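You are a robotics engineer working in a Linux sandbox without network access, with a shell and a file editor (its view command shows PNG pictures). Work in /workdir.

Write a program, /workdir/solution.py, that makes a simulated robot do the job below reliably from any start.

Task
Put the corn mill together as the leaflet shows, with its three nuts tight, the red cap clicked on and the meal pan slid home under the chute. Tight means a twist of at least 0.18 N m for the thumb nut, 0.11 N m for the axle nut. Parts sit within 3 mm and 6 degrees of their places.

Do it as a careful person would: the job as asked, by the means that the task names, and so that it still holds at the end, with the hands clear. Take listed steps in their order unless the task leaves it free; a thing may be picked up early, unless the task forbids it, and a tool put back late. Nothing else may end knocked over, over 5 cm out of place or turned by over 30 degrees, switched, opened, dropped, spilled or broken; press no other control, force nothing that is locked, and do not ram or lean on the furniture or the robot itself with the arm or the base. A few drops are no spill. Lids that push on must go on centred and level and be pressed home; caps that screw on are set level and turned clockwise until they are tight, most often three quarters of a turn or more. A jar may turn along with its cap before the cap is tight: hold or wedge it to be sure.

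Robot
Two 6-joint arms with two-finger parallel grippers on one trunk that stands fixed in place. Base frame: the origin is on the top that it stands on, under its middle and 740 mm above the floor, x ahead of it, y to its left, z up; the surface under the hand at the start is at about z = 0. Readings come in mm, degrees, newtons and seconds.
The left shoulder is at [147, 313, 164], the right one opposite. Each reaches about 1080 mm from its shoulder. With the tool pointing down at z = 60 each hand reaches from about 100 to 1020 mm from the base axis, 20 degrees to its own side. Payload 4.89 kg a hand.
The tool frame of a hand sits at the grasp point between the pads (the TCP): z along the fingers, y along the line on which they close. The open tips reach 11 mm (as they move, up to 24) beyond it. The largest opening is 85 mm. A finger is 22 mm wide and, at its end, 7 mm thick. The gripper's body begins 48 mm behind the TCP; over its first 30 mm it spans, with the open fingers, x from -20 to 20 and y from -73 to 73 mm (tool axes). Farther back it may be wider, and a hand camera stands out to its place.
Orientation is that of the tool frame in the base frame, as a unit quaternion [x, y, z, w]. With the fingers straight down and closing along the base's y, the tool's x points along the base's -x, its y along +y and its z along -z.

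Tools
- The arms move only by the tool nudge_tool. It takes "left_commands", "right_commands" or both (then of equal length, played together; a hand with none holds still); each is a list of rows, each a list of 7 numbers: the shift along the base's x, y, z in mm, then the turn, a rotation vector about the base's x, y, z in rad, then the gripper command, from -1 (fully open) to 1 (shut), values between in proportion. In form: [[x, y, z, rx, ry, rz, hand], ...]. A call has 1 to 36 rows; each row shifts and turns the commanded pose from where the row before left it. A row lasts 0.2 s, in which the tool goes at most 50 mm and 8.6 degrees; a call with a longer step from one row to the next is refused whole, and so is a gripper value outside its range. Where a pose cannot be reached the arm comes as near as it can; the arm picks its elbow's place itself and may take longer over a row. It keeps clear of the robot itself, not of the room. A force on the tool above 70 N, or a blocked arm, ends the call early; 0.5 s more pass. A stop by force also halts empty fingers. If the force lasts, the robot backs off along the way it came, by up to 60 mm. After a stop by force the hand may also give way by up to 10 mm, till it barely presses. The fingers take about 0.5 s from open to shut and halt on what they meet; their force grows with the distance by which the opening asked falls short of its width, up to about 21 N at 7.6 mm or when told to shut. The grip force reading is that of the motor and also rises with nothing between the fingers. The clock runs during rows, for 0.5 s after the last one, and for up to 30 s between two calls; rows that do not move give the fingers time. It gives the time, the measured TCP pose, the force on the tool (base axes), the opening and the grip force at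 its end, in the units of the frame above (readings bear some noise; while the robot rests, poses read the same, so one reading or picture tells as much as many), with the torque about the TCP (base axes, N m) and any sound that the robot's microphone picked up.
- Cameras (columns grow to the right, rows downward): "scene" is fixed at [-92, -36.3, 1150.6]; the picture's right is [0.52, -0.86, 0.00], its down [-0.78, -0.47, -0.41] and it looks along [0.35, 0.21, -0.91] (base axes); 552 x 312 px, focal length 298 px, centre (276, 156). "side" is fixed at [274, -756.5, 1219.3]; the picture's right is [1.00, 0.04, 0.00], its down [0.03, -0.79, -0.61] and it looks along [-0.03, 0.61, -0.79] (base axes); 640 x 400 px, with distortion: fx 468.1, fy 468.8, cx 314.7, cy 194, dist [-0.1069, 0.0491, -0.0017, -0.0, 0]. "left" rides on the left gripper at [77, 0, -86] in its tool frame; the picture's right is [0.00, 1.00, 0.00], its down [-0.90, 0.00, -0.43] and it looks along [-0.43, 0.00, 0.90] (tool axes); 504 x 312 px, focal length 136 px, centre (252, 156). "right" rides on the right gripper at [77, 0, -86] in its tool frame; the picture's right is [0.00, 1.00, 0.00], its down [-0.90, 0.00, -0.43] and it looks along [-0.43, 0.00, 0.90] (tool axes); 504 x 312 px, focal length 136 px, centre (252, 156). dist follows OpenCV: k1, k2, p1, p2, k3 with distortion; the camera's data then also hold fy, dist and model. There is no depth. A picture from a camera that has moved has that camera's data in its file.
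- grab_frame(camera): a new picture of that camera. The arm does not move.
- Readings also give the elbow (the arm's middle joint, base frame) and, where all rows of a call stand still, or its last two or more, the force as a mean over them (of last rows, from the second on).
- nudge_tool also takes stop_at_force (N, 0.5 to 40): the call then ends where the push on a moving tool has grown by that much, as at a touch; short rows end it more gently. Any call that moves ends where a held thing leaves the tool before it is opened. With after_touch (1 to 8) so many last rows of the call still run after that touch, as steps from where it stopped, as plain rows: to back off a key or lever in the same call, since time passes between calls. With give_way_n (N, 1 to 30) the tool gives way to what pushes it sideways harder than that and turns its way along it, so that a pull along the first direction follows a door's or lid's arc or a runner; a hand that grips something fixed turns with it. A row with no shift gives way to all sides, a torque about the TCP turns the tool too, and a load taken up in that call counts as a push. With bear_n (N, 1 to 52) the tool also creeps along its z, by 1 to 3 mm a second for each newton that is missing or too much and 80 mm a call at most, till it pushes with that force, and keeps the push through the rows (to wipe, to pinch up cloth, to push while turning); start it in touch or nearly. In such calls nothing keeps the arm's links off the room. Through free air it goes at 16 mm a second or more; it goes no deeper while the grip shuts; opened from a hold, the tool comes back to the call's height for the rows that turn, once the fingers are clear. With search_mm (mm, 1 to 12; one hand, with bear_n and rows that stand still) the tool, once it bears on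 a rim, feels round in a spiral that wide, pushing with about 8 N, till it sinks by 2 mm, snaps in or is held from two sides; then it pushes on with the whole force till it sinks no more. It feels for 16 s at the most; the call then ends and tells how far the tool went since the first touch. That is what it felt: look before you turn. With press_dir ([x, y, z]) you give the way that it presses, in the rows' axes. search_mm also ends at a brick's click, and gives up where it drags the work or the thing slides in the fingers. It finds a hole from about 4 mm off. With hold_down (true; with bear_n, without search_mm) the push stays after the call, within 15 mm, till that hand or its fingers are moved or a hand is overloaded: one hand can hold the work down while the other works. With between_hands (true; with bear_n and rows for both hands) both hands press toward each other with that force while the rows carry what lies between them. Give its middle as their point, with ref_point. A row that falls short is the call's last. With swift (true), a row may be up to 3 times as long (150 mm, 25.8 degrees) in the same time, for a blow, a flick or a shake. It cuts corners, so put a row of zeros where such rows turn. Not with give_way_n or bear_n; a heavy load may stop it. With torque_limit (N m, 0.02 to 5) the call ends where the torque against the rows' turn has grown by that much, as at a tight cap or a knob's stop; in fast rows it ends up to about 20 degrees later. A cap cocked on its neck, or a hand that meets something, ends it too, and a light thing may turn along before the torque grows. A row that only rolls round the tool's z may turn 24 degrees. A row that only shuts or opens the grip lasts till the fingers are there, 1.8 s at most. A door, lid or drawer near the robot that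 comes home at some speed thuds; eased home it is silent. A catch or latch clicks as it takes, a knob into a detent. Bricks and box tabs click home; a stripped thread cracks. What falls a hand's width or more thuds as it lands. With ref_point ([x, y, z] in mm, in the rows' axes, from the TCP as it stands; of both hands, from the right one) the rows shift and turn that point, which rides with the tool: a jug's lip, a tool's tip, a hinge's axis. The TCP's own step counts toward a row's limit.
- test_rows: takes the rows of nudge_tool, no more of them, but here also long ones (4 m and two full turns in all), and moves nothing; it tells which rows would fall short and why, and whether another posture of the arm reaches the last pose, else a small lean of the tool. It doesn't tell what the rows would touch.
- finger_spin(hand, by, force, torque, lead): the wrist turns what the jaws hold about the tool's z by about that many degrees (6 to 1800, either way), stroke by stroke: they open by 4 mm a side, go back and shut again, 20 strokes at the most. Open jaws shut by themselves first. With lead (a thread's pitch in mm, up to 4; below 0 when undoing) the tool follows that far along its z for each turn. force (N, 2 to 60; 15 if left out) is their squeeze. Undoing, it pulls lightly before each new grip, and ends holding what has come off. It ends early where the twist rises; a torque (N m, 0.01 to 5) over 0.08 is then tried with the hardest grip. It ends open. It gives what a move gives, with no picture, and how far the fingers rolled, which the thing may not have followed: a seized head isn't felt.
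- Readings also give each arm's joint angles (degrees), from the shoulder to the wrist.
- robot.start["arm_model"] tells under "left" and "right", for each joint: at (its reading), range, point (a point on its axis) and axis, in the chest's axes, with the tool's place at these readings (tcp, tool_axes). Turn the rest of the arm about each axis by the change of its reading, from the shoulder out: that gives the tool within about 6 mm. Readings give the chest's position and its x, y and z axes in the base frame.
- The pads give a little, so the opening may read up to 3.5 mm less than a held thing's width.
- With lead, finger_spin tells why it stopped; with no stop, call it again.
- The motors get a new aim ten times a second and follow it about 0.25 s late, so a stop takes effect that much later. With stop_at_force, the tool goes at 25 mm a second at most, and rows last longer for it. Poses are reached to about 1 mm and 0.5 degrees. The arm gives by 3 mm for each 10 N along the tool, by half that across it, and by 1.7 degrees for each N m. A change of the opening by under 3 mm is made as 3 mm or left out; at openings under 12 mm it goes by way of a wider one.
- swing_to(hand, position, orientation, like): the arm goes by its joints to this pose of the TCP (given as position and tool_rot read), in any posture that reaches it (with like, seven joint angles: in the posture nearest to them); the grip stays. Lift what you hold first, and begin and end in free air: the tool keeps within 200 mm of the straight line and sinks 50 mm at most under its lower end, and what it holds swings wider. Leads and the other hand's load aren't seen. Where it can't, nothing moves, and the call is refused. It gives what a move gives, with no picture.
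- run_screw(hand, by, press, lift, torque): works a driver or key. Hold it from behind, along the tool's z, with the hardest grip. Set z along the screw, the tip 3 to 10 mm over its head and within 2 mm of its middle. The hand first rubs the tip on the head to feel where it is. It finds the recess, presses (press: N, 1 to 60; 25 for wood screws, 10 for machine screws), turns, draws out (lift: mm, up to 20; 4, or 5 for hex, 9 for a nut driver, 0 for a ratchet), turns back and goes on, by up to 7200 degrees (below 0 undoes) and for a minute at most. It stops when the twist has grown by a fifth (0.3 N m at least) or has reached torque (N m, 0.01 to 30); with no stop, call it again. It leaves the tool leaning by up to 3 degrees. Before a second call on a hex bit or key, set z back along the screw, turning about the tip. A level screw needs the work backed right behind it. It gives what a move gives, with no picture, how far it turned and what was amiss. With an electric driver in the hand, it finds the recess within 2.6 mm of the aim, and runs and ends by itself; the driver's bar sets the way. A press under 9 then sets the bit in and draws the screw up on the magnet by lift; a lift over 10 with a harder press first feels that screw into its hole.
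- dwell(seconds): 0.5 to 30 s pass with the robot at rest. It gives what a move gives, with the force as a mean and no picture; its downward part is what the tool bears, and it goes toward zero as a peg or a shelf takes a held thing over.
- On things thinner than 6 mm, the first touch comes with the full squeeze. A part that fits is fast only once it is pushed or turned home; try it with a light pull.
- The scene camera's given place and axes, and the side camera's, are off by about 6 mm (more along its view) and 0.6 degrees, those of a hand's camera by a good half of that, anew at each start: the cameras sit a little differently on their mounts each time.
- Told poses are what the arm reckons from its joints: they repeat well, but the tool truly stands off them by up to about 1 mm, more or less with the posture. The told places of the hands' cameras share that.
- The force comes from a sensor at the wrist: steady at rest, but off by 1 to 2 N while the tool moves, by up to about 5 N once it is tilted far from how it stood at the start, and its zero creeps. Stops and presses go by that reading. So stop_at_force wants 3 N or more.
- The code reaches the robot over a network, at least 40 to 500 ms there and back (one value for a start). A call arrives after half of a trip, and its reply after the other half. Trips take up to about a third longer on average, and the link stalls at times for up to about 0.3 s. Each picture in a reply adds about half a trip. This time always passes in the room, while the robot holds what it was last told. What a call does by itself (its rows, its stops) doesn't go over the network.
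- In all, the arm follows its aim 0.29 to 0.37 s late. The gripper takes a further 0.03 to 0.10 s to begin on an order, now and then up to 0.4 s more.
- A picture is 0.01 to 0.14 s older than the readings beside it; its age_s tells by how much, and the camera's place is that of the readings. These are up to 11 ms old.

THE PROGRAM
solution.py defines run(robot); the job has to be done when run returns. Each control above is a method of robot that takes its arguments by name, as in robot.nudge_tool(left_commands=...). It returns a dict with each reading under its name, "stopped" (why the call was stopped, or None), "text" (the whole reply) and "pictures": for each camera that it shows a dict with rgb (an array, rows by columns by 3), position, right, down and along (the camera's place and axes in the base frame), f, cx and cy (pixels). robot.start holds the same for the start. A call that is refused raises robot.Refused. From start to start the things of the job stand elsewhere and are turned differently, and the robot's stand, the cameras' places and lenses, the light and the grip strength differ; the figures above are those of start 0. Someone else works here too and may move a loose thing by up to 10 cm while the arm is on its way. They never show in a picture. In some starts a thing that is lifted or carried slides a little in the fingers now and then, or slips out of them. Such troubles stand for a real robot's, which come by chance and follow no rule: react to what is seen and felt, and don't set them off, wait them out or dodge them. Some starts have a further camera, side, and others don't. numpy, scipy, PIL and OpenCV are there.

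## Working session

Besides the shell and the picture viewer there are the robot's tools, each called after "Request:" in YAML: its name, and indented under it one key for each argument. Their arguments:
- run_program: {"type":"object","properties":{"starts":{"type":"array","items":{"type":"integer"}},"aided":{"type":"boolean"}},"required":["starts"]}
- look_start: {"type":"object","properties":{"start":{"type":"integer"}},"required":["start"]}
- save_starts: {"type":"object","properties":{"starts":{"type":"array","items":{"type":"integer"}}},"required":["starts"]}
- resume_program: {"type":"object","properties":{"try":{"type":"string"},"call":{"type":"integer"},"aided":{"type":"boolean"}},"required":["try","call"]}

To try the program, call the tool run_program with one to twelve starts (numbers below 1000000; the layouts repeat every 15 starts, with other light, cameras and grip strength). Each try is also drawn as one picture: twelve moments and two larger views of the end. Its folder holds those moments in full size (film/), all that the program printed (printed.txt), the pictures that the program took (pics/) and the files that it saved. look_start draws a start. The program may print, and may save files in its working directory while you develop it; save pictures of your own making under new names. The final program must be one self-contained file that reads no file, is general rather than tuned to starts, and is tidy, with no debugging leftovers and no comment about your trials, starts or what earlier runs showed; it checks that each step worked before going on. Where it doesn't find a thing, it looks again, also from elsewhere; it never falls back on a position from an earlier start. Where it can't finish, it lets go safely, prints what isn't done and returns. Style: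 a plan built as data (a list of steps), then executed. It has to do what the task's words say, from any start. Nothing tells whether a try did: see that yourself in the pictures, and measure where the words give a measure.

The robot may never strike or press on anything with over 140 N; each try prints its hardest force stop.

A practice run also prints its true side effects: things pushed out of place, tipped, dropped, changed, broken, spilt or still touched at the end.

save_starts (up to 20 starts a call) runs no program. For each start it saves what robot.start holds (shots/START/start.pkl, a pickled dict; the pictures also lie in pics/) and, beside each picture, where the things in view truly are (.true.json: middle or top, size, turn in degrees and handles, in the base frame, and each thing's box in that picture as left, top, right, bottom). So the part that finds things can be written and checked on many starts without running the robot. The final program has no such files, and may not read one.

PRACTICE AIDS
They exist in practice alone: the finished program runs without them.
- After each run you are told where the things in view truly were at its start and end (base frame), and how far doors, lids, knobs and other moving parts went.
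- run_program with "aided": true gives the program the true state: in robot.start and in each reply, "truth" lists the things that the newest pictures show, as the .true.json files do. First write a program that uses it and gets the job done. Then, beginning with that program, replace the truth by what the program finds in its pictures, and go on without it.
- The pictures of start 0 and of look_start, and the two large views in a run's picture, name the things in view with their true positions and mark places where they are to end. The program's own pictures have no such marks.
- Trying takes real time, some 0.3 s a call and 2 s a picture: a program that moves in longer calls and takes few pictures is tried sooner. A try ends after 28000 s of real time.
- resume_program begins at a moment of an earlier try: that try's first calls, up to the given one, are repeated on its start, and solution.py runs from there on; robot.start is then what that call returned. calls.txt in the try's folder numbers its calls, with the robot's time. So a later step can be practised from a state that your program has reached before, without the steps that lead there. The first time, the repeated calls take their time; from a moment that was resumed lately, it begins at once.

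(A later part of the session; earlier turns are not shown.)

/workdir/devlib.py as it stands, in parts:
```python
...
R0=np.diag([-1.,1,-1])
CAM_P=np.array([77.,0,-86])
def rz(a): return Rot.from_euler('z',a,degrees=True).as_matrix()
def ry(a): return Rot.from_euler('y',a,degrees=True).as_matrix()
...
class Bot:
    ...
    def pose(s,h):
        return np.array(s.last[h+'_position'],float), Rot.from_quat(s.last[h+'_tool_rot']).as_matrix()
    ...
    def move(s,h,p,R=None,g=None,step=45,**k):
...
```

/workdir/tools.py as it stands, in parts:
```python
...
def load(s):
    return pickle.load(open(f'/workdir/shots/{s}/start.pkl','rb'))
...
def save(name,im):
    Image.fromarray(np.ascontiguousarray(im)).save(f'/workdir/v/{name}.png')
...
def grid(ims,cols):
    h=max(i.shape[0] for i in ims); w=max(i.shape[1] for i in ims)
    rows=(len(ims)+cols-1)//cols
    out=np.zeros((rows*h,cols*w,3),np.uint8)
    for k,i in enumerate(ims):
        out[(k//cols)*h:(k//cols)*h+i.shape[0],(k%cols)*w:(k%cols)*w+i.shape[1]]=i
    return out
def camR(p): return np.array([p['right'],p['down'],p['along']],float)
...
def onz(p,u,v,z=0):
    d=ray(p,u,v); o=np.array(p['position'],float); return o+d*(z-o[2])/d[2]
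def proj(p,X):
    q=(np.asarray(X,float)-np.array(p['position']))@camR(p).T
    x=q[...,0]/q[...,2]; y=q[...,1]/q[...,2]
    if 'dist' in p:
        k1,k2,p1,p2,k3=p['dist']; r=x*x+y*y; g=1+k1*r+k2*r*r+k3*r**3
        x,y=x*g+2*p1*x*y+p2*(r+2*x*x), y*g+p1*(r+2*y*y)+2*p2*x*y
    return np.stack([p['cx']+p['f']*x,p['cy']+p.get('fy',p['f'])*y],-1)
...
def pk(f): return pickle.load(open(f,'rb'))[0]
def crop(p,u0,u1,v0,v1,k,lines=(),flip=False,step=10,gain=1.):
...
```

Request:
run_program:
  starts: [0]
  aided: true

```text
start 0: the program ran to its end; ended at 58 s after 45 calls; force stops 0; side effects: none; picture: runs/006_start0/film.png
truly, at the start (base frame, mm): thrust ring middle [404.0, 208.0, 4.0], turned 159.0 degrees; square drive sleeve middle [405.0, 29.0, 50.0], turned -20.0 degrees; cone burr middle [42.0, 580.0, 12.0], turned -32.0 degrees; feed worm middle [92.0, 226.0, 19.0], turned -26.0 degrees; burr ring middle [253.0, 459.0, 6.0], turned -106.0 degrees; corn hopper middle [494.0, -139.0, 28.0], turned -166.0 degrees; stud spacer middle [183.0, 0.0, 4.0], turned 69.0 degrees; spacing collar middle [191.0, 292.0, 8.0], turned -46.0 degrees; mill crank middle [442.0, 479.0, 29.0], turned 18.0 degrees; crank grip middle [78.0, -215.0, 20.0], turned -32.0 degrees; meal pan middle [280.0, -275.0, 16.0], turned 132.0 degrees; thumb nut middle [264.0, 299.0, 8.0], turned -78.0 degrees; thumb nut middle [169.0, -255.0, 8.0], turned -39.0 degrees; grip cap middle [270.0, 2.0, 7.0], turned 57.0 degrees; axle nut middle [367.0, 115.0, 10.0], turned 155.0 degrees; leaflet middle [570.0, 202.0, 133.0], turned -87.0 degrees
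truly, at the end (base frame, mm): thrust ring middle [404.0, 208.0, 4.0], turned 159.0 degrees; square drive sleeve middle [405.0, 29.0, 50.0], turned -20.0 degrees; cone burr middle [42.0, 580.0, 12.0], turned -32.0 degrees; feed worm middle [92.0, 226.0, 19.0], turned -26.0 degrees; burr ring middle [253.0, 459.0, 6.0], turned -106.0 degrees; corn hopper middle [494.0, -139.0, 28.0], turned -166.0 degrees; stud spacer middle [183.0, 0.0, 4.0], turned 69.0 degrees; spacing collar middle [191.0, 292.0, 8.0], turned -46.0 degrees; mill crank middle [442.0, 479.0, 29.0], turned 18.0 degrees; crank grip middle [78.0, -215.0, 20.0], turned -32.0 degrees; meal pan middle [280.0, -275.0, 16.0], turned 132.0 degrees; thumb nut middle [264.0, 299.0, 8.0], turned -78.0 degrees; thumb nut middle [169.0, -255.0, 8.0], turned -39.0 degrees; grip cap middle [270.0, 2.0, 7.0], turned 57.0 degrees; axle nut middle [367.0, 115.0, 10.0], turned 155.0 degrees; leaflet middle [570.0, 202.0, 133.0], turned -87.0 degrees
bow: [-97.0, 407.0, 559.0]
right_position: [379.8, -329.9, 23.8]
right_tool_rot: [-0.002, 1.0, 0.001, 0.001]
right_contact_force: [0.5, 0.1, 1.5]
right_torque: [0.01, -0.01, 0.02]
right_gripper_width: 19.6
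right_gripper_force: 0.0
right_joint angles: [-8.2, -2.6, 0.0, 148.0, 145.5, 89.9, -8.5]
right_elbow: [41.8, -410.0, 588.8]
right joints allow a turn about the tool's z of: [180.0, -160.0]
chest position: [-0.1, 0.0, 164.1]
chest axes: [[1.0, 0.0, 0.0], [0.0, 1.0, 0.0], [0.0, 0.0, 1.0]]
stopped in row 6 (right hand): the force on the tool changed by as much as was asked; the commanded pose now lies on the row's line, as far along as the tool got
clock: 48.8
left_position: [399.4, 299.8, 300.3]
left_tool_rot: [0.0, 1.0, 0.0, 0.0]
left_contact_force: [-0.6, 0.5, 0.5]
left_mean force: [-0.62, 0.27, 0.62]
left_torque: [-0.08, -0.06, -0.01]
left_gripper_width: 85.2
left_gripper_force: 0.0
left_joint angles: [-2.3, -21.8, 0.0, 114.2, 92.4, 90.0, -2.4]
left_elbow: [-97.0, 407.0, 559.0]
right_position: [379.7, -330.0, 23.8]
right_tool_rot: [-0.002, 1.0, 0.002, 0.002]
right_contact_force: [0.1, -0.2, 0.9]
right_mean force: [0.29, -0.14, 1.04]
right_torque: [0.04, 0.01, 0.02]
right_gripper_width: 19.6
right_gripper_force: 0.1
right_joint angles: [-8.2, -2.6, 0.0, 148.1, 145.6, 89.8, -8.5]
right_elbow: [41.8, -410.0, 588.8]
chest position: [-0.1, 0.0, 164.1]
chest axes: [[1.0, 0.0, 0.0], [0.0, 1.0, 0.0], [0.0, 0.0, 1.0]]
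stopped in row 13 (right hand): the force on the tool changed by as much as was asked; the commanded pose now lies on the row's line, as far along as the tool got [379.9, -330.0, 23.9] [0.0, -0.2, 0.8] 53.1
clock: 55.6
left_position: [399.4, 299.8, 300.3]
left_tool_rot: [0.0, 1.0, 0.0, 0.0]
left_contact_force: [-0.6, 0.1, 0.6]
left_mean force: [-0.61, 0.22, 0.64]
left_torque: [-0.02, -0.07, -0.01]
left_gripper_width: 85.2
left_gripper_force: 0.0
left_joint angles: [-2.3, -21.7, 0.0, 114.2, 92.4, 90.0, -2.4]
left_elbow: [-97.0, 407.0, 559.0]
right_position: [380.0, -330.1, 23.8]
right_tool_rot: [-0.003, 1.0, 0.0, 0.001]
right_contact_force: [-2.2, 0.2, 10.0]
right_mean force: [-2.14, 0.34, 9.1]
right_torque: [0.01, 0.17, 0.01]
right_gripper_width: 19.6
right_gripper_force: 0.0
right_joint angles: [-8.1, -2.5, 0.0, 147.9, 145.5, 90.0, -8.4]
right_elbow: [42.9, -410.1, 588.9]
right joints allow a turn about the tool's z of: [180.0, -160.0]
chest position: [-0.1, 0.0, 164.1]
chest axes: [[1.0, 0.0, 0.0001], [0.0, 1.0, -0.0001], [-0.0001, 0.0001, 1.0]]
```

```bash
cd /workdir; head -c 4200 runs/006_start0/printed.txt
```

```text
right hand would fall short: row 1, 2 (row 1: the arm would meet the robot's body; short by 15.0 mm and 0.0 degrees; no clear posture reaches the last pose from here; it does with the tool turned by [-21.0, 21.0, 0.0] degrees about the base axes)
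{'stopped': None, 'right hand would fall short': "row 1, 2 (row 1: the arm would meet the robot's body; short by 15.0 mm and 0.0 degrees; no clear posture reaches the last pose from here; it does with the tool turned by [-21.0, 21.0, 0.0] degrees about the base axes)"}
1.043365716934204
every row is in reach
{'stopped': None, 'every row is in reach': ''}
right hand would fall short: row 2 (row 2: the arm would meet the robot's body; short by 169.0 mm and 0.0 degrees; no clear posture reaches the last pose from here; it does with the tool turned by [-30.0, 0.0, 0.0] degrees about the base axes)
right hand would fall short: row 1 (row 1: the arm would meet the other arm; short by 82.0 mm and 0.0 degrees; no clear posture reaches the last pose from here; it does with the tool turned by [21.0, 21.0, 0.0] degrees about the base axes)
right hand would fall short: row 1 (row 1: joint 6 at its end (1 is at the shoulder); short by 1.0 mm and 16.0 degrees; another posture of the arm reaches the last pose)
arrive (array([ 0.1, -0.1,  0. ]), array([-0.11,  0.11,  0.34]), 8.0, [0.5, 0.5, -0.1])
zero row (array([ 0.3, -0.3,  0.7]), array([-0.11,  0.  ,  0.34]), 9.1, [0.1, 0.3, 0.3])
zero rows (array([ 0.3, -0.3,  0.7]), array([-0.11,  0.  ,  0.34]), 10.6, [0.0, 0.1, 0.1])
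corr (array([ 0.3, -0.1, -0.5]), array([-0.11,  0.  , -0.23]), 11.7, [0.3, -0.2, 0.0])
corr (array([ 0.3, -0.1, -0.5]), array([-0.11,  0.  , -0.23]), 12.8, [0.1, -0.3, 0.1])
corr (array([-0.4,  0.5,  0.7]), array([0.34, 0.23, 0.34]), 13.9, [0.3, -0.1, 0.0])
corr (array([ 0.1, -0.4, -0.4]), array([-0.11,  0.  , -0.23]), 15.0, [0.2, 0.0, -0.1])
dx 0.2 (array([ 0.1, -0.4, -0.3]), array([-0.11,  0.  , -0.23]), 16.1, [0.2, -0.2, 0.1])
dx 0.2 (array([ 0.1, -0.4, -0.3]), array([-0.11,  0.  , -0.23]), 17.2, [0.2, 0.0, -0.3])
dx 0.2 (array([ 0.1, -0.4, -0.3]), array([-0.11,  0.  , -0.23]), 18.3, [0.1, 0.2, -0.1])
dx 0.5 (array([ 0.1, -0.4, -0.3]), array([-0.11,  0.  , -0.23]), 19.4, [0.3, 0.2, 0.2])
dx -0.5 (array([ 0.1, -0.4, -0.3]), array([-0.11,  0.  , -0.23]), 20.5, [0.3, -0.2, -0.1])
dx 1 (array([ 1.5, -0.5, -0.7]), array([-0.11,  0.  , -0.23]), 21.6, [-0.1, 0.0, 0.0])
dx -1 (array([ 0.1, -0.1, -0.5]), array([-0.11,  0.  , -0.23]), 22.7, [0.2, -0.3, 0.1])
dx 3 (array([ 4. , -0.6, -0.4]), array([-0.11,  0.  , -0.23]), 23.8, [-0.2, -0.6, -0.4])
dx -3 (array([ 0.3, -0.3,  0.2]), array([-0.11,  0.  , -0.23]), 24.9, [0.1, -0.1, 0.0])
dyz 0.2 (array([ 0.4, -0.4,  0.2]), array([-0.11,  0.  , -0.23]), 25.9, [0.0, -0.2, -0.5])
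dyz 0.2 (array([ 0.4, -0.3,  0.2]), array([-0.11,  0.  , -0.23]), 27.1, [0.1, -0.1, -0.3])
dyz -0.5 (array([ 0.4, -0.4,  0.2]), array([-0.11,  0.  , -0.23]), 28.1, [0.4, 0.1, -0.2])
dyz 1 (array([-0.2,  0.5,  1.1]), array([-0.11,  0.  , -0.23]), 29.2, [0.3, 0.1, -0.2])
dyz -1 (array([ 0.4, -0.4, -0.1]), array([-0.11,  0.  , -0.23]), 30.3, [0.0, -0.5, -0.1])
60 60.0 31.6
50 50.0 32.9
48 47.2 34.7
47 47.2 35.8
40 40.0 37.1
36 36.0 38.8
30 30.0 40.1
20 20.0 41.4
10 10.0 42.7
5 5.6 44.2
clock: 47.5
left_position: [399.4, 299.8, 300.3]
left_tool_rot: [0.0, 1.0, 0.0, 0.0]
left_contact_force: [-0.7, 0.2, 0.7]
left_torque: [-0.02, -0.09, -0.02]
left_gripper_width: 85.2
left_gripper_force: 0.1
left_joint angles: [-2.3, -21.7, 0.0, 114.2, 92.4, 90.0, -2.4]
left_elbow: [-97.0, 407.0, 559.0]
right_position: [379.8, -329.9, 23.8]
right_tool_rot: [-0.002, 1.0, 0.001, 0.001]
right_contact_force: [0.5, 0.1, 1.5]
right_torque: [0.01, -0.01, 0.02]
right_gripper_width: 19.6
right_gripper_force: 0.0
right_joint angles: [-8.2, -2.6, 0.0, 148.0, 145.5, 89.9, -8.5]
right_elbow: [41.8, -410.0, 588.8]
right joints allow a turn about the tool's z of: [180.0, -160.0]
chest position: [-0.1, 0.0, 164.1]
chest axes: [[1.0, 0.0, 0.0], [0.0, 1.0, 0.0], [0.0, 0.0, 1.0]]
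stopped in row 6 (right hand): the force on the tool changed by as much as was asked; the commanded pose now lies on the row's line, as far along as the tool got
clock: 48.8
left_pos
```

```bash
cd /workdir; cat > kin.py <<'EOF'
import numpy as np
UP=np.array([0.,0,1])
def ik(s,p,R):
    p=np.atleast_2d(p).astype(float); R=np.broadcast_to(R,(len(p),3,3))
    base=np.array([60.,420*s,164]); zt=R[:,:,2]; xt=R[:,:,0]
    W3=p-242*zt; d=W3-base; rho=np.hypot(d[:,0],d[:,1])
    th=np.arctan2(d[:,1],d[:,0])+s*np.arcsin(np.clip(134/rho,-1,1))
    th=(th+np.pi)%(2*np.pi)-np.pi
    o=np.zeros_like(th)
    er=np.stack([np.cos(th),np.sin(th),o],1); el=s*np.stack([np.sin(th),-np.cos(th),o],1)
    u=s*np.cross(el,zt); u/=np.linalg.norm(u,axis=1)[:,None]
    W2=W3-100*u; W1=W2-127*el
    r=((W1-base)*er).sum(1); h=W1[:,2]-164
    c=(r*r+h*h-425**2-392**2)/(2*425*392)
    j4=np.arccos(np.clip(c,-1,1)); j2=np.arctan2(r,h)-np.arctan2(392*np.sin(j4),425+392*np.cos(j4))
    phi=np.arctan2((u*er).sum(1),u[:,2]); j5=j2+j4-phi+np.pi/2
    j6=np.arccos(-(zt*el).sum(1))
    j7=np.arctan2((np.cross(-u,xt)*zt).sum(1)*-s,(-u*xt).sum(1))
    q=np.degrees(np.stack([-s*th,j2,j4,j5,j6,j7],1))
    up=np.sin(j2)[:,None]*er+np.cos(j2)[:,None]*UP
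    return q,dict(base=base+0*p,er=er,el=el,up=up,E=base+7*el+425*up,W1=W1,W2=W2,W3=W3,u=u,zt=zt,ok=(abs(c)<1)&(rho>134))
EOF
python3 -c "
from kin import *; from tools import *
from scipy.spatial.transform import Rotation as Rot
from devlib import *
d=load(0)
for h,s in (('left',1),('right',-1)):
    print(ik(s,d[h+'_position'],Rot.from_quat(d[h+'_tool_rot']).as_matrix())[0].round(1), d[h+'_joint angles'])
print(ik(-1,[264.5,-10.3,115.2],rz(90)@ry(-30)@R0)[0].round(1),[32.2, -3.9, 0.0, 142.4, 155.9, 64.6, -53.8])
print(ik(-1,[160.0, 25.7, 63.4],rz(45)@ry(-35)@R0)[0].round(1),[67.1, 14.2, 0.0, 146.0, 193.2, 102.6, 18.5])
print(ik(1,[264.7, 270.1, 198.2],rz(-90)@ry(-30)@R0)[0].round(1),[-32.0, -50.6, 0.0, 140.0, 72.3, 65.2, -126.0])
"
cat devlib.py kin.py > solution.py; cat >> solution.py <<'EOF'
def run(robot):
    b=Bot(robot); rng=np.random.default_rng(0); out=[]
    def batch(n,gen,tag):
        p0,Ra=b.pose('right'); k=0
        while k<n:
            xy=gen(); psi=rng.uniform(-150,200); tilt=rng.choice([0,0,15,30,45]); ta=rng.uniform(0,360)
            R=rz(ta)@ry(tilt)@rz(-ta)@rz(psi)@R0
            zs=np.linspace(450,10,12)
            q,f=ik(-1,np.c_[np.tile(xy,(12,1)),zs],R)
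            if not f['ok'].all() or abs(q[:,5]).max()>165 or abs(q[:,0]).max()>120: continue
            g=rng.choice([-1,0.3])
            mid=np.array([450,xy[1] if abs(xy[1]+420)>1 else -420,450.])
            w=Rot.from_matrix(rz(ta)@ry(tilt)@rz(-ta)).as_rotvec()
            rows=[[*(mid-p0),0,0,np.radians(psi),g],[0,0,0,*w,g],[*(np.r_[xy,450]-mid),0,0,0,g],[0,0,-440,0,0,0,g]]
            r=robot.test_rows(right_commands=[[float(x) for x in a] for a in rows])
            out.append((tag,xy,R,g,r['text'],b.pose('left'),p0,Ra)); k+=1
    b.move('right',[450,-300,450],R0); b.move('left',[400,700,450],R0)
    def polar(c,r0,r1,a0,a1):
        r=rng.uniform(r0,r1); a=np.radians(rng.uniform(a0,a1)); return np.array(c)+r*np.array([np.cos(a),np.sin(a)])
    batch(200,lambda:polar([60,-420],105,300,-90,90),'own')
    batch(150,lambda:polar([0,0],70,200,-100,100),'post')
    batch(150,lambda:polar([60,420],105,260,-100,10),'other')
    pickle.dump(out,open('self.pkl','wb'))
EOF
```

```text
[[-39.   -7.6  89.   81.4  90.  -39. ]] [-39.0, -7.6, 0.0, 89.0, 81.4, 90.0, -39.0]
[[32.4 12.5 66.2 78.5 89.8 32.1]] [32.4, 12.5, 0.0, 66.2, 78.6, 90.1, 32.1]
[[ 32.4  -3.9 142.2 155.5 115.  -53.7]] [32.2, -3.9, 0.0, 142.4, 155.9, 64.6, -53.8]
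[[ 67.   14.2 146.  193.2  77.6  18.3]] [67.1, 14.2, 0.0, 146.0, 193.2, 102.6, 18.5]
[[ -32.4  -51.   140.1   72.   115.  -126.2]] [-32.0, -50.6, 0.0, 140.0, 72.3, 65.2, -126.0]
```

Request:
run_program:
  starts: [0]
  aided: true

```text
start 0: the program ran to its end; ended at 129 s after 502 calls; force stops 0; side effects: none; picture: runs/007_start0/film.png
truly, at the start (base frame, mm): thrust ring middle [404.0, 208.0, 4.0], turned 159.0 degrees; square drive sleeve middle [405.0, 29.0, 50.0], turned -20.0 degrees; cone burr middle [42.0, 580.0, 12.0], turned -32.0 degrees; feed worm middle [92.0, 226.0, 19.0], turned -26.0 degrees; burr ring middle [253.0, 459.0, 6.0], turned -106.0 degrees; corn hopper middle [494.0, -139.0, 28.0], turned -166.0 degrees; stud spacer middle [183.0, 0.0, 4.0], turned 69.0 degrees; spacing collar middle [191.0, 292.0, 8.0], turned -46.0 degrees; mill crank middle [442.0, 479.0, 29.0], turned 18.0 degrees; crank grip middle [78.0, -215.0, 20.0], turned -32.0 degrees; meal pan middle [280.0, -275.0, 16.0], turned 132.0 degrees; thumb nut middle [264.0, 299.0, 8.0], turned -78.0 degrees; thumb nut middle [169.0, -255.0, 8.0], turned -39.0 degrees; grip cap middle [270.0, 2.0, 7.0], turned 57.0 degrees; axle nut middle [367.0, 115.0, 10.0], turned 155.0 degrees; leaflet middle [570.0, 202.0, 133.0], turned -87.0 degrees
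truly, at the end (base frame, mm): thrust ring middle [404.0, 208.0, 4.0], turned 159.0 degrees; square drive sleeve middle [405.0, 29.0, 50.0], turned -20.0 degrees; cone burr middle [42.0, 580.0, 12.0], turned -32.0 degrees; feed worm middle [92.0, 226.0, 19.0], turned -26.0 degrees; burr ring middle [253.0, 459.0, 6.0], turned -106.0 degrees; corn hopper middle [494.0, -139.0, 28.0], turned -166.0 degrees; stud spacer middle [183.0, 0.0, 4.0], turned 69.0 degrees; spacing collar middle [191.0, 292.0, 8.0], turned -46.0 degrees; mill crank middle [442.0, 479.0, 29.0], turned 18.0 degrees; crank grip middle [78.0, -215.0, 20.0], turned -32.0 degrees; meal pan middle [280.0, -275.0, 16.0], turned 132.0 degrees; thumb nut middle [264.0, 299.0, 8.0], turned -78.0 degrees; thumb nut middle [169.0, -255.0, 8.0], turned -39.0 degrees; grip cap middle [270.0, 2.0, 7.0], turned 57.0 degrees; axle nut middle [367.0, 115.0, 10.0], turned 155.0 degrees
```

```bash
cd /workdir; sed -i 's/j6=np.arccos(-(zt\*el).sum(1))/j6=np.arccos((zt*el).sum(1))/' kin.py; cat > selfan.py <<'EOF'
import pickle,re,collections
from kin import *
from devlib import *
D=pickle.load(open('runs/007_start0/self.pkl','rb'))
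C=collections.Counter(); S=[]
for tag,xy,R,g,text,lp,p0,Ra in D:
    m=re.search(r'\(row (\d): ([^;]*); short by ([\d.]+) mm and ([\d.]+)',text)
    C[tag,m and m[1],m and m[2]]+=1
    if m is None: S.append((tag,np.r_[xy,10],R,g,'free'))
    elif m[1]=='4': S.append((tag,np.r_[xy,10+float(m[3])],R,g,m[2]))
    elif m[1]=='3' and 'meet' in m[2]:
        mid=np.array([450,xy[1],450]); t=np.r_[xy,450]; S.append((tag,t+(mid-t)/np.linalg.norm(mid-t)*float(m[3]),R,g,m[2]))
if __name__=='__main__':
    for k,v in sorted(C.items(),key=str): print(k,v)
    for tag,p,R,g,why in S:
        if tag=='post' and R[2,2]<-.999 and why!='free': print(p.round(),round(np.degrees(np.arctan2(R[1,0],R[0,0]))),g,why[-12:],(p+R@CAM_P).round())
    print([tuple(p[:2].round().tolist()) for tag,p,R,g,why in S if tag=='post' and R[2,2]<-.999 and why=='free'])
EOF
python3 selfan.py
```

```text
('other', '1', 'joint 3 at its end (1 is at the shoulder)') 121
('other', '1', 'joint 6 at its end (1 is at the shoulder)') 3
('other', '2', 'joint 3 at its end (1 is at the shoulder)') 5
('other', '3', 'the arm would meet the other arm') 20
('other', None, None) 1
('own', '1', 'joint 6 at its end (1 is at the shoulder)') 20
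('own', '2', 'joint 6 at its end (1 is at the shoulder)') 1
('own', '3', "the arm would meet the robot's body") 1
('own', '3', 'joint 6 at its end (1 is at the shoulder)') 11
('own', '4', "the arm would meet the robot's body") 110
('own', None, None) 57
('post', '1', 'joint 6 at its end (1 is at the shoulder)') 7
('post', '2', 'joint 3 at its end (1 is at the shoulder)') 5
('post', '2', 'joint 6 at its end (1 is at the shoulder)') 2
('post', '3', "the arm would meet the robot's body") 5
('post', '3', 'joint 6 at its end (1 is at the shoulder)') 5
('post', '3', 'the arm would meet the other arm') 7
('post', '4', "the arm would meet the robot's body") 62
('post', None, None) 57
[37. 86. 70.] -28 0.3 robot's body [105.  50. 156.]
[45. 79. 67.] -107 0.3 robot's body [ 22.   6. 153.]
[58. 84. 65.] 136 -1.0 robot's body [  3. 137. 151.]
[  66. -174.   33.] 134 -1.0 robot's body [  13. -119.  119.]
[  69. -165.   21.] -148 -1.0 robot's body [   4. -206.  107.]
[119.   3.  16.] -102 -1.0 robot's body [103. -72. 102.]
[19. 95. 99.] -169 0.3 robot's body [-56.  81. 185.]
[31. 96. 60.] -62 -1.0 robot's body [ 67.  27. 146.]
[ 59. -83.  18.] -110 -1.0 robot's body [  33. -155.  104.]
[  44. -184.   42.] 108 -1.0 robot's body [  20. -110.  128.]
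[ -1. 112. 172.] 15 0.3 robot's body [ 74. 131. 258.]
[34. 86. 62.] -173 0.3 robot's body [-43.  76. 148.]
[262. 129. 450.] 108 -1.0 he other arm [238. 202. 536.]
[  85. -177.   34.] 147 -1.0 robot's body [  20. -135.  120.]
[103.  59.  15.] 146 0.3 robot's body [ 39. 102. 101.]
[  4. 117. 154.] -103 0.3 robot's body [-14.  42. 240.]
[86. 63. 56.] 127 0.3 robot's body [ 40. 124. 142.]
[  9. -81.  61.] -125 -1.0 robot's body [ -35. -144.  147.]
[80. 47. 68.] 101 -1.0 robot's body [ 66. 122. 154.]
[236. 121. 450.] 93 -1.0 he other arm [232. 198. 536.]
[ 87. -39.  79.] 148 -1.0 robot's body [ 22.   2. 165.]
[39. 95. 36.] 107 0.3 robot's body [ 16. 169. 122.]
[ 32. -69. 254.] 142 -1.0 robot's body [-29. -21. 340.]
[ 60. -57.  21.] -33 0.3 robot's body [ 124. -100.  107.]
[ 80.  16. 112.] 104 -1.0 robot's body [ 62.  91. 198.]
[  58. -108.   15.] 15 0.3 robot's body [133. -88. 101.]
[(112.0, 82.0), (193.0, -52.0), (70.0, 133.0), (131.0, 90.0), (105.0, 128.0), (179.0, -8.0), (116.0, -100.0), (82.0, -101.0), (82.0, -82.0), (123.0, 84.0), (141.0, -105.0), (184.0, -51.0), (87.0, -104.0), (14.0, -144.0), (148.0, 15.0), (128.0, 21.0), (134.0, 93.0), (141.0, 21.0), (34.0, -133.0), (98.0, -141.0), (116.0, -78.0), (88.0, 23.0), (94.0, -92.0), (113.0, 65.0), (76.0, -132.0), (53.0, -102.0), (85.0, -130.0), (125.0, -28.0), (195.0, 40.0), (93.0, -127.0), (114.0, 63.0), (121.0, 37.0), (190.0, -28.0), (136.0, -38.0), (71.0, -101.0)]
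```

```bash
cd /workdir; cat > selffit.py <<'EOF'
from selfan import *
def tip(w): return np.sqrt(57.5**2-(w/2-5.5)**2)-33
def hand(w):
    t=tip(w); B=[]
    for s in (1,-1):
        for x in (-5,5):
            for z in (6,16,26,36): B.append((x,s*(w/2+6.3),t-z,6.5))
        for x in (-9,9):
            k=np.array([w/2+21,t-48]); e=np.array([56+w*.04,-62-w*.17])
            for a in np.linspace(0,1,4):
                y,z=k+(e-k)*a; B.append((x,s*y,z,10))
    B+=[(0,-20,-70,21),(0,20,-70,21),(-38,-8,-90,15),(-38,8,-90,15),(-38,0,-105,17),(0,0,-120,39),(80,0,-93,22),(55,0,-108,10)]
    return np.array(B,float)
def seg(P,a,b):
    d=b-a; t=np.clip(((P-a)@d)/(d@d),0,1); return np.linalg.norm(P-a-t[:,None]*d,axis=1)
def balls(s,p,R,w):
    q,f=ik(s,p,R); f={k:v[0] for k,v in f.items()}
    H=hand(w); out={'hand':np.c_[p+H[:,:3]@R.T,H[:,3]]}
    def line(a,b,r,n): return np.c_[np.linspace(a,b,n),np.full(n,r)]
    out['fore']=line(f['W1']+(f['E']-f['W1'])*.35,f['W1'],40,5)
    out['w1']=line(f['W1']-15*f['el'],f['W2'],40,6)
    out['w2']=line(f['W2']-20*f['u'],f['W3'],40,5)
    out['w3']=line(f['W3']-20*f['zt'],p-145*f['zt'],40,5)
    Sh=f['base']+138*f['el']
    caps={'base':(f['base']-[0,0,164],f['base']+[0,0,10],60),'foot':(f['base']-[0,0,190],f['base']-[0,0,150],76),'sh':(f['base'],f['base']+150*f['el'],60),'ua':(Sh,Sh+425*f['up'],50),'ua0':(Sh,Sh+60*f['up'],58)}
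    return out,caps,q[0]
res=collections.defaultdict(list)
for tag,p,R,g,why in S:
    if 'other arm' in why or 'joint' in why: continue
    B,caps,q=balls(-1,p,R,85*(1-g)/2)
    best=(1e9,)
    for n,b in B.items():
        for m,(a,c,r) in caps.items():
            if n=='fore' and m.startswith('ua'): continue
            d=(seg(b[:,:3],a,c)-b[:,3]-r).min()
            if d<best[0]: best=(d,n,m)
        P=b[:,:3]
        ped=np.linalg.norm(np.maximum(np.c_[np.hypot(P[:,0],P[:,1])-55,P[:,2]-45],0),axis=1)
        blk=np.linalg.norm(np.maximum(abs(P-[-27,0,55])-[88,25,55],0),axis=1)
        pole=seg(P,np.array([-20,0,100.]),np.array([-250,0,700.]))-25
        for m,dd in (('ped',ped),('blk',blk),('pole',pole)):
            d=(dd-b[:,3]).min()
            if d<best[0]: best=(d,n,m)
    res[best[1:],why=='free'].append(round(best[0]))
for k in sorted(res): print(k,sorted(res[k])[:60] if not k[1] else sorted(res[k])[:12])
EOF
python3 selffit.py
```

```text
(('hand', 'base'), False) [25, 27, 29, 197, 230]
(('hand', 'blk'), False) [-22, -22, -16, -16, -15, -10, -10, -10, -10, -10, -9, -8, -6, -6, -5, -5, -5, -5, -4, -2, 0, 1, 2, 8, 26]
(('hand', 'blk'), True) [-22, -20, -20, -12, -10, -10, -7, -2, 0, 1, 3, 6]
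(('hand', 'foot'), False) [24]
(('hand', 'foot'), True) [89, 99, 128, 193]
(('hand', 'ped'), False) [0, 0, 11, 15, 16, 20]
(('hand', 'ped'), True) [-1, 4, 12, 14, 15, 17, 29]
(('hand', 'pole'), False) [-5, 13, 13, 16, 19, 20, 22, 23, 30, 33, 34, 35, 48, 49, 55, 60, 67, 68]
(('hand', 'pole'), True) [37]
(('hand', 'sh'), False) [5, 6, 9, 11, 12, 13, 14, 14, 14, 15, 15, 15, 16, 17, 18, 19, 19, 19, 20, 20, 21, 22, 22, 22, 22, 22, 22, 22, 23, 24, 24, 26, 27, 28, 28, 28, 28, 29, 31, 32, 33, 34, 37, 39, 45, 45, 46, 86, 91, 105, 112, 160]
(('hand', 'sh'), True) [40, 70, 131, 172]
(('hand', 'ua'), False) [19, 145]
(('hand', 'ua0'), False) [12, 13, 18, 21, 21, 22, 24, 25, 25, 25, 40, 71, 147]
(('w2', 'blk'), True) [21]
(('w2', 'pole'), False) [50, 68, 74, 81, 82]
(('w2', 'pole'), True) [28]
(('w2', 'ua'), True) [136, 147, 148, 148, 150, 156]
(('w2', 'ua0'), False) [20, 20, 23, 23, 23, 24, 24, 24, 24, 24, 24, 24, 24, 24, 25, 25, 25, 25, 25, 25, 25, 26, 26, 26, 26, 26, 26, 26, 26, 27, 27, 27, 27, 27, 28, 28, 28, 28, 29, 29, 29, 29, 29, 30, 30, 31, 31, 34, 35]
(('w2', 'ua0'), True) [21, 23, 27, 29, 29, 30, 32, 32, 33, 33, 34, 35]
(('w3', 'blk'), True) [53, 71, 93]
(('w3', 'pole'), False) [53, 59]
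(('w3', 'pole'), True) [63]
```

```bash
cd /workdir; cat >> selffit.py <<'EOF'
print()
for tag,p,R,g,why in S:
    if 'body' not in why: continue
    B,caps,q=balls(-1,p,R,85*(1-g)/2)
    d=min((seg(b[:,:3],a,c)-b[:,3]-r).min() for n,b in B.items() for m,(a,c,r) in caps.items() if not(n=='fore' and m.startswith('ua')))
    P=np.vstack(list(B.values()))
    blk=(np.linalg.norm(np.maximum(abs(P[:,:3]-[-27,0,55])-[88,25,55],0),axis=1)-P[:,3]).min()
    if d>42 and blk>10:
        f=ik(-1,p,R)[1]
        print(tag,p.round(),'cam',(p+R@CAM_P).round(),'W3',f['W3'][0].round(),'W2',f['W2'][0].round(),'W1',f['W1'][0].round(),'j',q[3:5].round(),round(d),round(blk))
EOF
python3 selffit.py | tail -n +21 | sed 's/  */ /g' | head -48
```

```text
(('w3', 'pole'), False) [53, 59]
(('w3', 'pole'), True) [63]

own [ 202. -408. 413.] cam [ 138. -450. 499.] W3 [ 202. -408. 655.] W2 [ 160. -318. 655.] W1 [ 45. -371. 655.] j [50. 90.] 145 461
own [ 195. -482. 323.] cam [ 137. -462. 420.] W3 [ 243. -442. 557.] W2 [ 183. -361. 555.] W1 [ 81. -437. 555.] j [ 71. 105.] 112 463
own [ 234. -405. 372.] cam [ 208. -332. 458.] W3 [ 234. -405. 614.] W2 [ 163. -334. 614.] W1 [ 73. -423. 614.] j [62. 90.] 147 468
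own [ 172. -250. 164.] cam [ 150. -176. 250.] W3 [ 172. -250. 406.] W2 [ 75. -277. 406.] W1 [ 110. -399. 406.] j [92. 90.] 46 204
own [ 201. -450. 317.] cam [ 133. -488. 403.] W3 [ 201. -450. 559.] W2 [ 185. -352. 559.] W1 [ 59. -372. 559.] j [58. 90.] 71 402
own [ 244. -476. 329.] cam [ 190. -403. 400.] W3 [ 251. -413. 563.] W2 [ 178. -347. 547.] W1 [ 93. -441. 547.] j [ 81. 102.] 160 472
own [ 118. -509. 450.] cam [ 78. -471. 551.] W3 [ 206. -427. 660.] W2 [ 171. -336. 639.] W1 [ 53. -382. 639.] j [ 65. 118.] 197 474
own [ 214. -483. 319.] cam [ 143. -513. 405.] W3 [ 214. -483. 561.] W2 [ 190. -386. 561.] W1 [ 67. -417. 561.] j [65. 90.] 91 438
own [ 215. -372. 320.] cam [ 146. -339. 406.] W3 [ 215. -372. 562.] W2 [ 137. -310. 562.] W1 [ 58. -410. 562.] j [64. 90.] 105 396
own [ 247. -341. 164.] cam [ 289. -277. 250.] W3 [ 247. -341. 406.] W2 [ 152. -310. 406.] W1 [ 112. -430. 406.] j [92. 90.] 45 325
own [ 319. -367. 282.] cam [ 309. -334. 392.] W3 [ 243. -461. 492.] W2 [ 191. -377. 510.] W1 [ 84. -445. 510.] j [65. 62.] 86 428
own [ 193. -550. 450.] cam [ 236. -450. 488.] W3 [ 214. -430. 660.] W2 [ 175. -349. 617.] W1 [ 60. -404. 617.] j [ 83. 107.] 230 473
own [ 179. -257. 166.] cam [ 138. -192. 252.] W3 [ 179. -257. 408.] W2 [ 81. -278. 408.] W1 [ 108. -402. 408.] j [91. 90.] 45 212
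post [45. 79. 67.] cam [ 22. 6. 153.] W3 [ 45. 79. 309.] W2 [ 21. -18. 309.] W1 [145. -48. 309.] j [133. 90.] 229 28
post [ 92. -85. 300.] cam [ 83. -86. 415.] W3 [-32. 32. 471.] W2 [-40. -53. 523.] W1 [ 86. -65. 523.] j [ 68. 124.] 254 193
post [102. 111. 450.] cam [ 22. 30. 470.] W3 [-60. 56. 621.] W2 [-63. -38. 588.] W1 [ 64. -42. 588.] j [109. 132.] 283 324
post [ 71. 18. 146.] cam [105. -22. 249.] W3 [ 44. 75. 380.] W2 [ 21. -20. 400.] W1 [144. -50. 400.] j [107. 99.] 249 26
post [19. 95. 99.] cam [-56. 81. 185.] W3 [ 19. 95. 341.] W2 [ 1. -3. 341.] W1 [126. -26. 341.] j [128. 90.] 244 26
post [ 84. 121. 450.] cam [ 45. 15. 476.] W3 [-51. 16. 621.] W2 [-56. -68. 566.] W1 [ 71. -74. 566.] j [126. 122.] 279 317
post [ 9. -104. 53.] cam [ 62. -100. 155.] W3 [ -48. -131. 287.] W2 [ -57. -230. 273.] W1 [ 70. -242. 273.] j [151. 103.] 75 22
post [31. 96. 60.] cam [ 67. 27. 146.] W3 [ 31. 96. 302.] W2 [ 11. -2. 302.] W1 [135. -28. 302.] j [134. 90.] 237 22
post [ 90. 32. 293.] cam [112. -2. 401.] W3 [-28. 8. 503.] W2 [-39. -90. 485.] W1 [ 87. -104. 485.] j [115. 118.] 251 159
post [ 31. 128. 450.] cam [-64. 151. 511.] W3 [-69. 61. 660.] W2 [-70. -34. 629.] W1 [ 57. -36. 629.] j [102. 114.] 282 313
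post [ 11. 76. 160.] cam [-29. -30. 184.] W3 [ 39. -93. 331.] W2 [ 13. -164. 266.] W1 [ 132. -208. 266.] j [187. 69.] 112 29
post [ -1. 112. 172.] cam [ 74. 131. 258.] W3 [ -1. 112. 414.] W2 [-15. 13. 414.] W1 [111. -5. 414.] j [116. 90.] 265 72
post [ 47. -114. 450.] cam [-35. -33. 457.] W3 [-63. 16. 621.] W2 [-65. -64. 681.] W1 [ 62. -67. 681.] j [ 40. 118.] 241 327
post [ -10. -138. 15.] cam [ 96. -118. 56.] W3 [ 95. -77. 225.] W2 [ 52. -155. 269.] W1 [ 163. -216. 269.] j [118. 75.] 119 26
post [ 54. 70. 154.] cam [ 93. -15. 221.] W3 [ 48. 8. 388.] W2 [ 20. -85. 362.] W1 [ 142. -121. 362.] j [140. 87.] 205 35
post [ 30. -141. 288.] cam [-33. -52. 325.] W3 [-58. -58. 498.] W2 [ -62. -152. 533.] W1 [ 65. -157. 533.] j [ 75. 112.] 211 189
post [ 4. 117. 154.] cam [-14. 42. 240.] W3 [ 4. 117. 396.] W2 [-10. 18. 396.] W1 [115. -0. 396.] j [118. 90.] 264 80
post [ 48. 71. 180.] cam [ 1. 134. 265.] W3 [ -9. 44. 414.] W2 [-23. -54. 399.] W1 [103. -72. 399.] j [127. 102.] 237 52
post [ 66. -29. 96.] cam [ 13. -3. 195.] W3 [ 79. -90. 330.] W2 [ 34. -177. 309.] W1 [ 147. -235. 309.] j [146. 81.] 114 27
post [ 87. -39. 79.] cam [ 22. 2. 165.] W3 [ 87. -39. 321.] W2 [ 46. -130. 321.] W1 [ 161. -183. 321.] j [133. 90.] 158 31
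post [ 51. -139. 450.] cam [ 41. -145. 565.] W3 [-104. -67. 621.] W2 [ -96. -156. 666.] W1 [ 30. -145. 666.] j [ 50. 128.] 279 334
post [ 85. -32. 291.] cam [-19. -63. 331.] W3 [-36. -30. 501.] W2 [ -46. -130. 496.] W1 [ 80. -142. 496.] j [104. 120.] 243 154
post [39. 95. 36.] cam [ 16. 169. 122.] W3 [ 39. 95. 278.] W2 [ 17. -2. 278.] W1 [141. -30. 278.] j [138. 90.] 233 21
post [ 32. -69. 254.] cam [-29. -21. 340.] W3 [ 32. -69. 496.] W2 [ 1. -164. 496.] W1 [ 122. -203. 496.] j [99. 90.] 222 133
post [ 25. 114. 198.] cam [ 76. 99. 300.] W3 [-22. 156. 432.] W2 [-31. 58. 448.] W1 [ 96. 46. 448.] j [100. 102.] 280 91
post [ 22. 102. 296.] cam [-64. 132. 367.] W3 [-36. 77. 530.] W2 [-44. -22. 517.] W1 [ 83. -32. 517.] j [108. 103.] 276 169
post [ 57. 58. 172.] cam [-39. 53. 236.] W3 [ -5. 64. 406.] W2 [-20. -34. 405.] W1 [106. -53. 405.] j [119. 105.] 246 52
post [ -4. -73. 210.] cam [108. -45. 217.] W3 [159. -18. 381.] W2 [116. -85. 443.] W1 [ 223. -153. 443.] j [73. 64.] 183 81
post [ 21. 79. 447.] cam [-76. 81. 510.] W3 [-86. -55. 618.] W2 [ -83. -134. 558.] W1 [ 44. -130. 558.] j [130. 117.] 267 294
post [ 86. 0. 337.] cam [-21. -4. 380.] W3 [-26. 45. 547.] W2 [-37. -53. 562.] W1 [ 90. -66. 562.] j [ 85. 119.] 278 199
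post [ 58. -108. 15.] cam [133. -88. 101.] W3 [ 58. -108. 257.] W2 [ 16. -199. 257.] W1 [ 131. -252. 257.] j [148. 90.] 71 15
```

```bash
cd /workdir
cat > efit.py <<'EOF'
import numpy as np, cv2
from scipy.spatial.transform import Rotation as Rot
from tools import *
def lineE(a,b,z,step=2.,trim=3.):
    a=np.array(a,float); b=np.array(b,float); L=np.linalg.norm(b-a); t=(b-a)/L
    s=np.linspace(trim,L-trim,STEPN.setdefault((len(STEPN) if CNT[0]<0 else CNT[0]),max(2,int((L-2*trim)/step)))); CNT[0]+=1
    P=np.c_[a+s[:,None]*t,np.full(len(s),z)]; N=np.tile([t[1],-t[0],0],(len(s),1)); return P,N
STEPN={}; CNT=[0]
def arcE(c,r,z,a0=0,a1=360,n=48,sign=1):
    a=np.radians(np.linspace(a0,a1,n,endpoint=False)+(a1-a0)/n/2); N=np.c_[np.cos(a),np.sin(a),0*a]
    return np.r_[c,z]+r*N,N*sign
def corr(p,c):
    q=dict(p); R=camR(p); q['position']=np.array(p['position'])+R.T@c[:3]
    R2=Rot.from_rotvec(np.radians(c[3:6])).as_matrix().T@R
    q['right'],q['down'],q['along']=R2; return q
def keyimg(p,k):
    c=p.setdefault('_k',{})
    if k not in c: c[k]=cv2.GaussianBlur((p['rgb'].astype(np.float32)@np.array(k,np.float32)),(0,0),.5)
    return c[k]
def measure(p,q,P,N,k,reach,gmin=4):
    uv=proj(q,P); T=np.cross([0,0,1],N); t=proj(q,P+T*.1)-uv; t/=np.linalg.norm(t,axis=1)[:,None]
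    n=np.c_[t[:,1],-t[:,0]]; n*=np.sign(((proj(q,P+N*.1)-uv)*n).sum(1))[:,None]
    s=np.arange(-reach-.75,reach+.76,.25)
    g=(uv[:,None]+s[None,:,None]*n[:,None]-.5).astype(np.float32)
    pr=cv2.remap(keyimg(p,k),g[...,0],g[...,1],cv2.INTER_CUBIC,borderMode=cv2.BORDER_REPLICATE)
    d=(pr[:,:-4]-pr[:,4:]); s=s[2:-2]
    i=np.argmax(d[:,1:-1],1)+1; r=np.arange(len(i)); a,b,c=d[r,i-1],d[r,i],d[r,i+1]
    ok=(b>=a)&(b>=c)&(b>gmin)&(uv[:,0]>3)&(uv[:,0]<501)&(uv[:,1]>3)&(uv[:,1]<309)
    off=s[i]+.25*.5*(a-c)/np.minimum(a-2*b+c,-1e-6)
    return uv+off[:,None]*n,n,ok,b
GRIP=np.zeros((312,504),np.uint8)
cv2.fillPoly(GRIP,[np.array([[30,312],[110,215],[150,215],[188,174],[210,174],[205,250],[300,250],[295,174],[318,174],[355,215],[395,215],[475,312]])],1)
def free(q,P):
    uv=np.clip(proj(q,P),0,[503,311]).astype(int); return GRIP[uv[:,1],uv[:,0]]==0
def gn(resf,x,sig,x0,iters=3,c=.4):
    for it in range(iters):
        r=resf(x); J=np.stack([(resf(x+np.eye(len(x))[i]*1e-3)-r)/1e-3 for i in range(len(x))],1)
        w=1/(1+(r/c)**2)/.3**2/4
        H=J.T@(J*w[:,None])+np.diag(1/sig**2)
        x=x-np.linalg.solve(H,J.T@(w*r)+(x-x0)/sig**2)
    return x,r,np.sqrt(np.diag(np.linalg.inv(H)))
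GREEN=(-1,1,0); LUM=(.33,.34,.33); DARK=(-.33,-.34,-.33)
EOF
cat > millfit.py <<'EOF'
from efit import *
import sys
names='xf xb hy zp ey ex ze ro ri zr'.split()
d0=np.array([-111,53.5,74,10,101,13.4,80,46,40,84.])
def model(d):
    xf,xb,hy,zp,ey,ex,ze,ro,ri,zr=d; CNT[0]=0; E=[]
    c=[(xf,-hy),(xb,-hy),(xb,hy),(xf,hy)]
    for i in range(4): E.append((*lineE(c[i],c[(i+1)%4],zp),GREEN,True))
    for s in (1,-1):
        c=[(ex*s,48*s),(ex*s,ey*s),(-ex*s,ey*s),(-ex*s,48*s)]
        for i in range(3): E.append((*lineE(c[i],c[i+1],ze),GREEN,True))
    E.append((*arcE((0,0),ro,zr,-60,60,30),GREEN,True))
    E.append((*arcE((0,0),ri,zr,sign=-1,n=90),LUM,False))
    return E
def inside(X,g=0):
    r=np.hypot(X[...,0],X[...,1]); z=X[...,2]
    return ((r<46+g)&(z<84)&(z>55))|((abs(X[...,0])<13.4+g)&(abs(X[...,1])<101+g)&(z<80)&(z>64))|((abs(X[...,1])<14+g)&(X[...,0]<0)&(X[...,0]>-69-g)&(z<69)&(z>50))|((X[...,0]>-111-g)&(X[...,0]<53.5+g)&(abs(X[...,1])<74+g)&(z<10)&(z>0))|((np.hypot(X[...,0],abs(X[...,1])-87)<3+g)&(z<118)&(z>80))|((r<4+g)&(z<186)&(z>86))
def world(P,m):
    return P@Rot.from_euler('z',m[2],degrees=True).as_matrix().T+[m[0],m[1],0]
sets=[([pk(f'runs/004_start0/m{k}.pkl') for k in (0,1,3,4,5)],[260,129.1,0],[-1.1,.88,3.51,0,0,-.16]),
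 ([pk(f'runs/005_start14/mill_left{k}.pkl') for k in range(5)],None,[0]*6),([pk(f'runs/005_start14/mill_right{k}.pkl') for k in range(5)],None,[0]*6)]
m14=onz(sets[2][0][0],252+(608-400)/1.25-160,(440-300)/1.25,84); print(m14)
x=np.concatenate([d0]+[np.r_[m if m else [m14[0],m14[1],0],c,0,0] for _,m,c in sets]); x0=x.copy()
for i in range(3): x0[10+11*i+3:10+11*i+9]=0
sig=np.concatenate([np.full(10,3.)]+[[50,50,5,3,3,3,.3,.3,.3,.15,.15]]*3); sig[3]=1
for it,reach in enumerate((5,4,3,2,1.5,1.5,1.2)):
    if it<3: sg=sig.copy(); sg[:10]=.01
    else: sg=sig
    M=[]; E=model(x[:10])
    for si,(ps,_,_) in enumerate(sets):
        y=x[10+11*si:21+11*si]
        for p in ps:
            q=corr(p,y[3:9]); cam=(q['position']-[y[0],y[1],0])@Rot.from_euler('z',y[2],degrees=True).as_matrix()
            for ei,(P,N,k,sil) in enumerate(E):
                Pw=world(P,y); Nw=world(N,[0,0,y[2]])
                uv,n,ok,g=measure(p,q,Pw,Nw,k,reach); ok&=free(q,Pw)
                v=cam-P; v/=v[:,2:]
                ok&=~inside(P[:,None]+v[:,None]*np.arange(8,190,2.)[None,:,None],4).any(1)
                if sil:
                    ok&=(v*N).sum(1)<0
                    ok&=~inside((P+N*5)[:,None]-v[:,None]*np.arange(0,85,1.)[None,:,None],1).any(1)
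                if ok.any(): M.append((si,p,ei,ok,uv[ok],n[ok],sil))
    def resf(x):
        E=model(x[:10]); out=[]; Q={}
        for si,p,ei,ok,uv,n,sil in M:
            y=x[10+11*si:21+11*si]
            if id(p) not in Q: Q[id(p)]=corr(p,y[3:9])
            out.append(((proj(Q[id(p)],world(E[ei][0][ok],y))-uv)*n).sum(1)+y[9 if sil else 10])
        return np.concatenate(out)
    x,r,sd=gn(resf,x,sg,x0,2,c=reach/4)
print(len(r),np.median(abs(r)))
print({n:(round(float(v),2),round(float(s),2)) for n,v,s in zip(names,x,sd)})
np.set_printoptions(suppress=True,linewidth=150)
for i in range(3): print(x[10+11*i:21+11*i].round(2)); print('   ',sd[10+11*i:21+11*i].round(2))
pickle.dump(x,open('millfit.pkl','wb'))
ims=[]
for si,k in ((0,0),(1,1),(2,0)):
    p=sets[si][0][k]; y=x[10+11*si:21+11*si]; q=corr(p,y[3:9]); c=proj(q,world(np.array([-20,0,50]),y)).astype(int)
    im=crop(q,c[0]-68,c[0]+68,max(0,c[1]-75),c[1]+70,4,step=1000)
    for s2,p2,ei,ok,uv,n,sil in M:
        if p2 is p:
            for a in uv: cv2.circle(im,tuple(((a-[c[0]-68,max(0,c[1]-75)])*4).astype(int)),1,(255,0,255),-1)
    ims.append(im)
save('a',grid(ims,3))
EOF
time python3 millfit.py
```

```text
[306.25650106 -72.93223723  84.        ]
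4939 0.12179232835143193
{'xf': (-111.54, 0.2), 'xb': (54.47, 0.19), 'hy': (74.54, 0.18), 'zp': (9.65, 0.62), 'ey': (101.28, 0.18), 'ex': (13.47, 0.15), 'ze': (80.2, 0.69), 'ro': (46.52, 0.18), 'ri': (39.65, 0.15), 'zr': (81.2, 0.57)}
[259.9  129.2    0.06  -0.82  -0.05   3.58  -0.15  -0.01  -0.22  -0.1    0.15]
    [0.06 0.06 0.11 0.35 0.5  0.92 0.07 0.07 0.09 0.08 0.08]
[309.06 -70.72  -0.18   1.09   2.17  -7.13  -0.14   0.22   0.23  -0.06   0.07]
    [0.07 0.07 0.06 0.26 0.44 0.59 0.07 0.05 0.04 0.08 0.08]
[308.7  -70.02  -0.07  -1.59   3.92  -6.54  -0.3    0.2    0.33   0.04  -0.11]
    [0.07 0.06 0.06 0.25 0.44 0.59 0.07 0.05 0.04 0.08 0.08]
real	0m3.627s
user	0m5.098s
sys	0m0.093s
```

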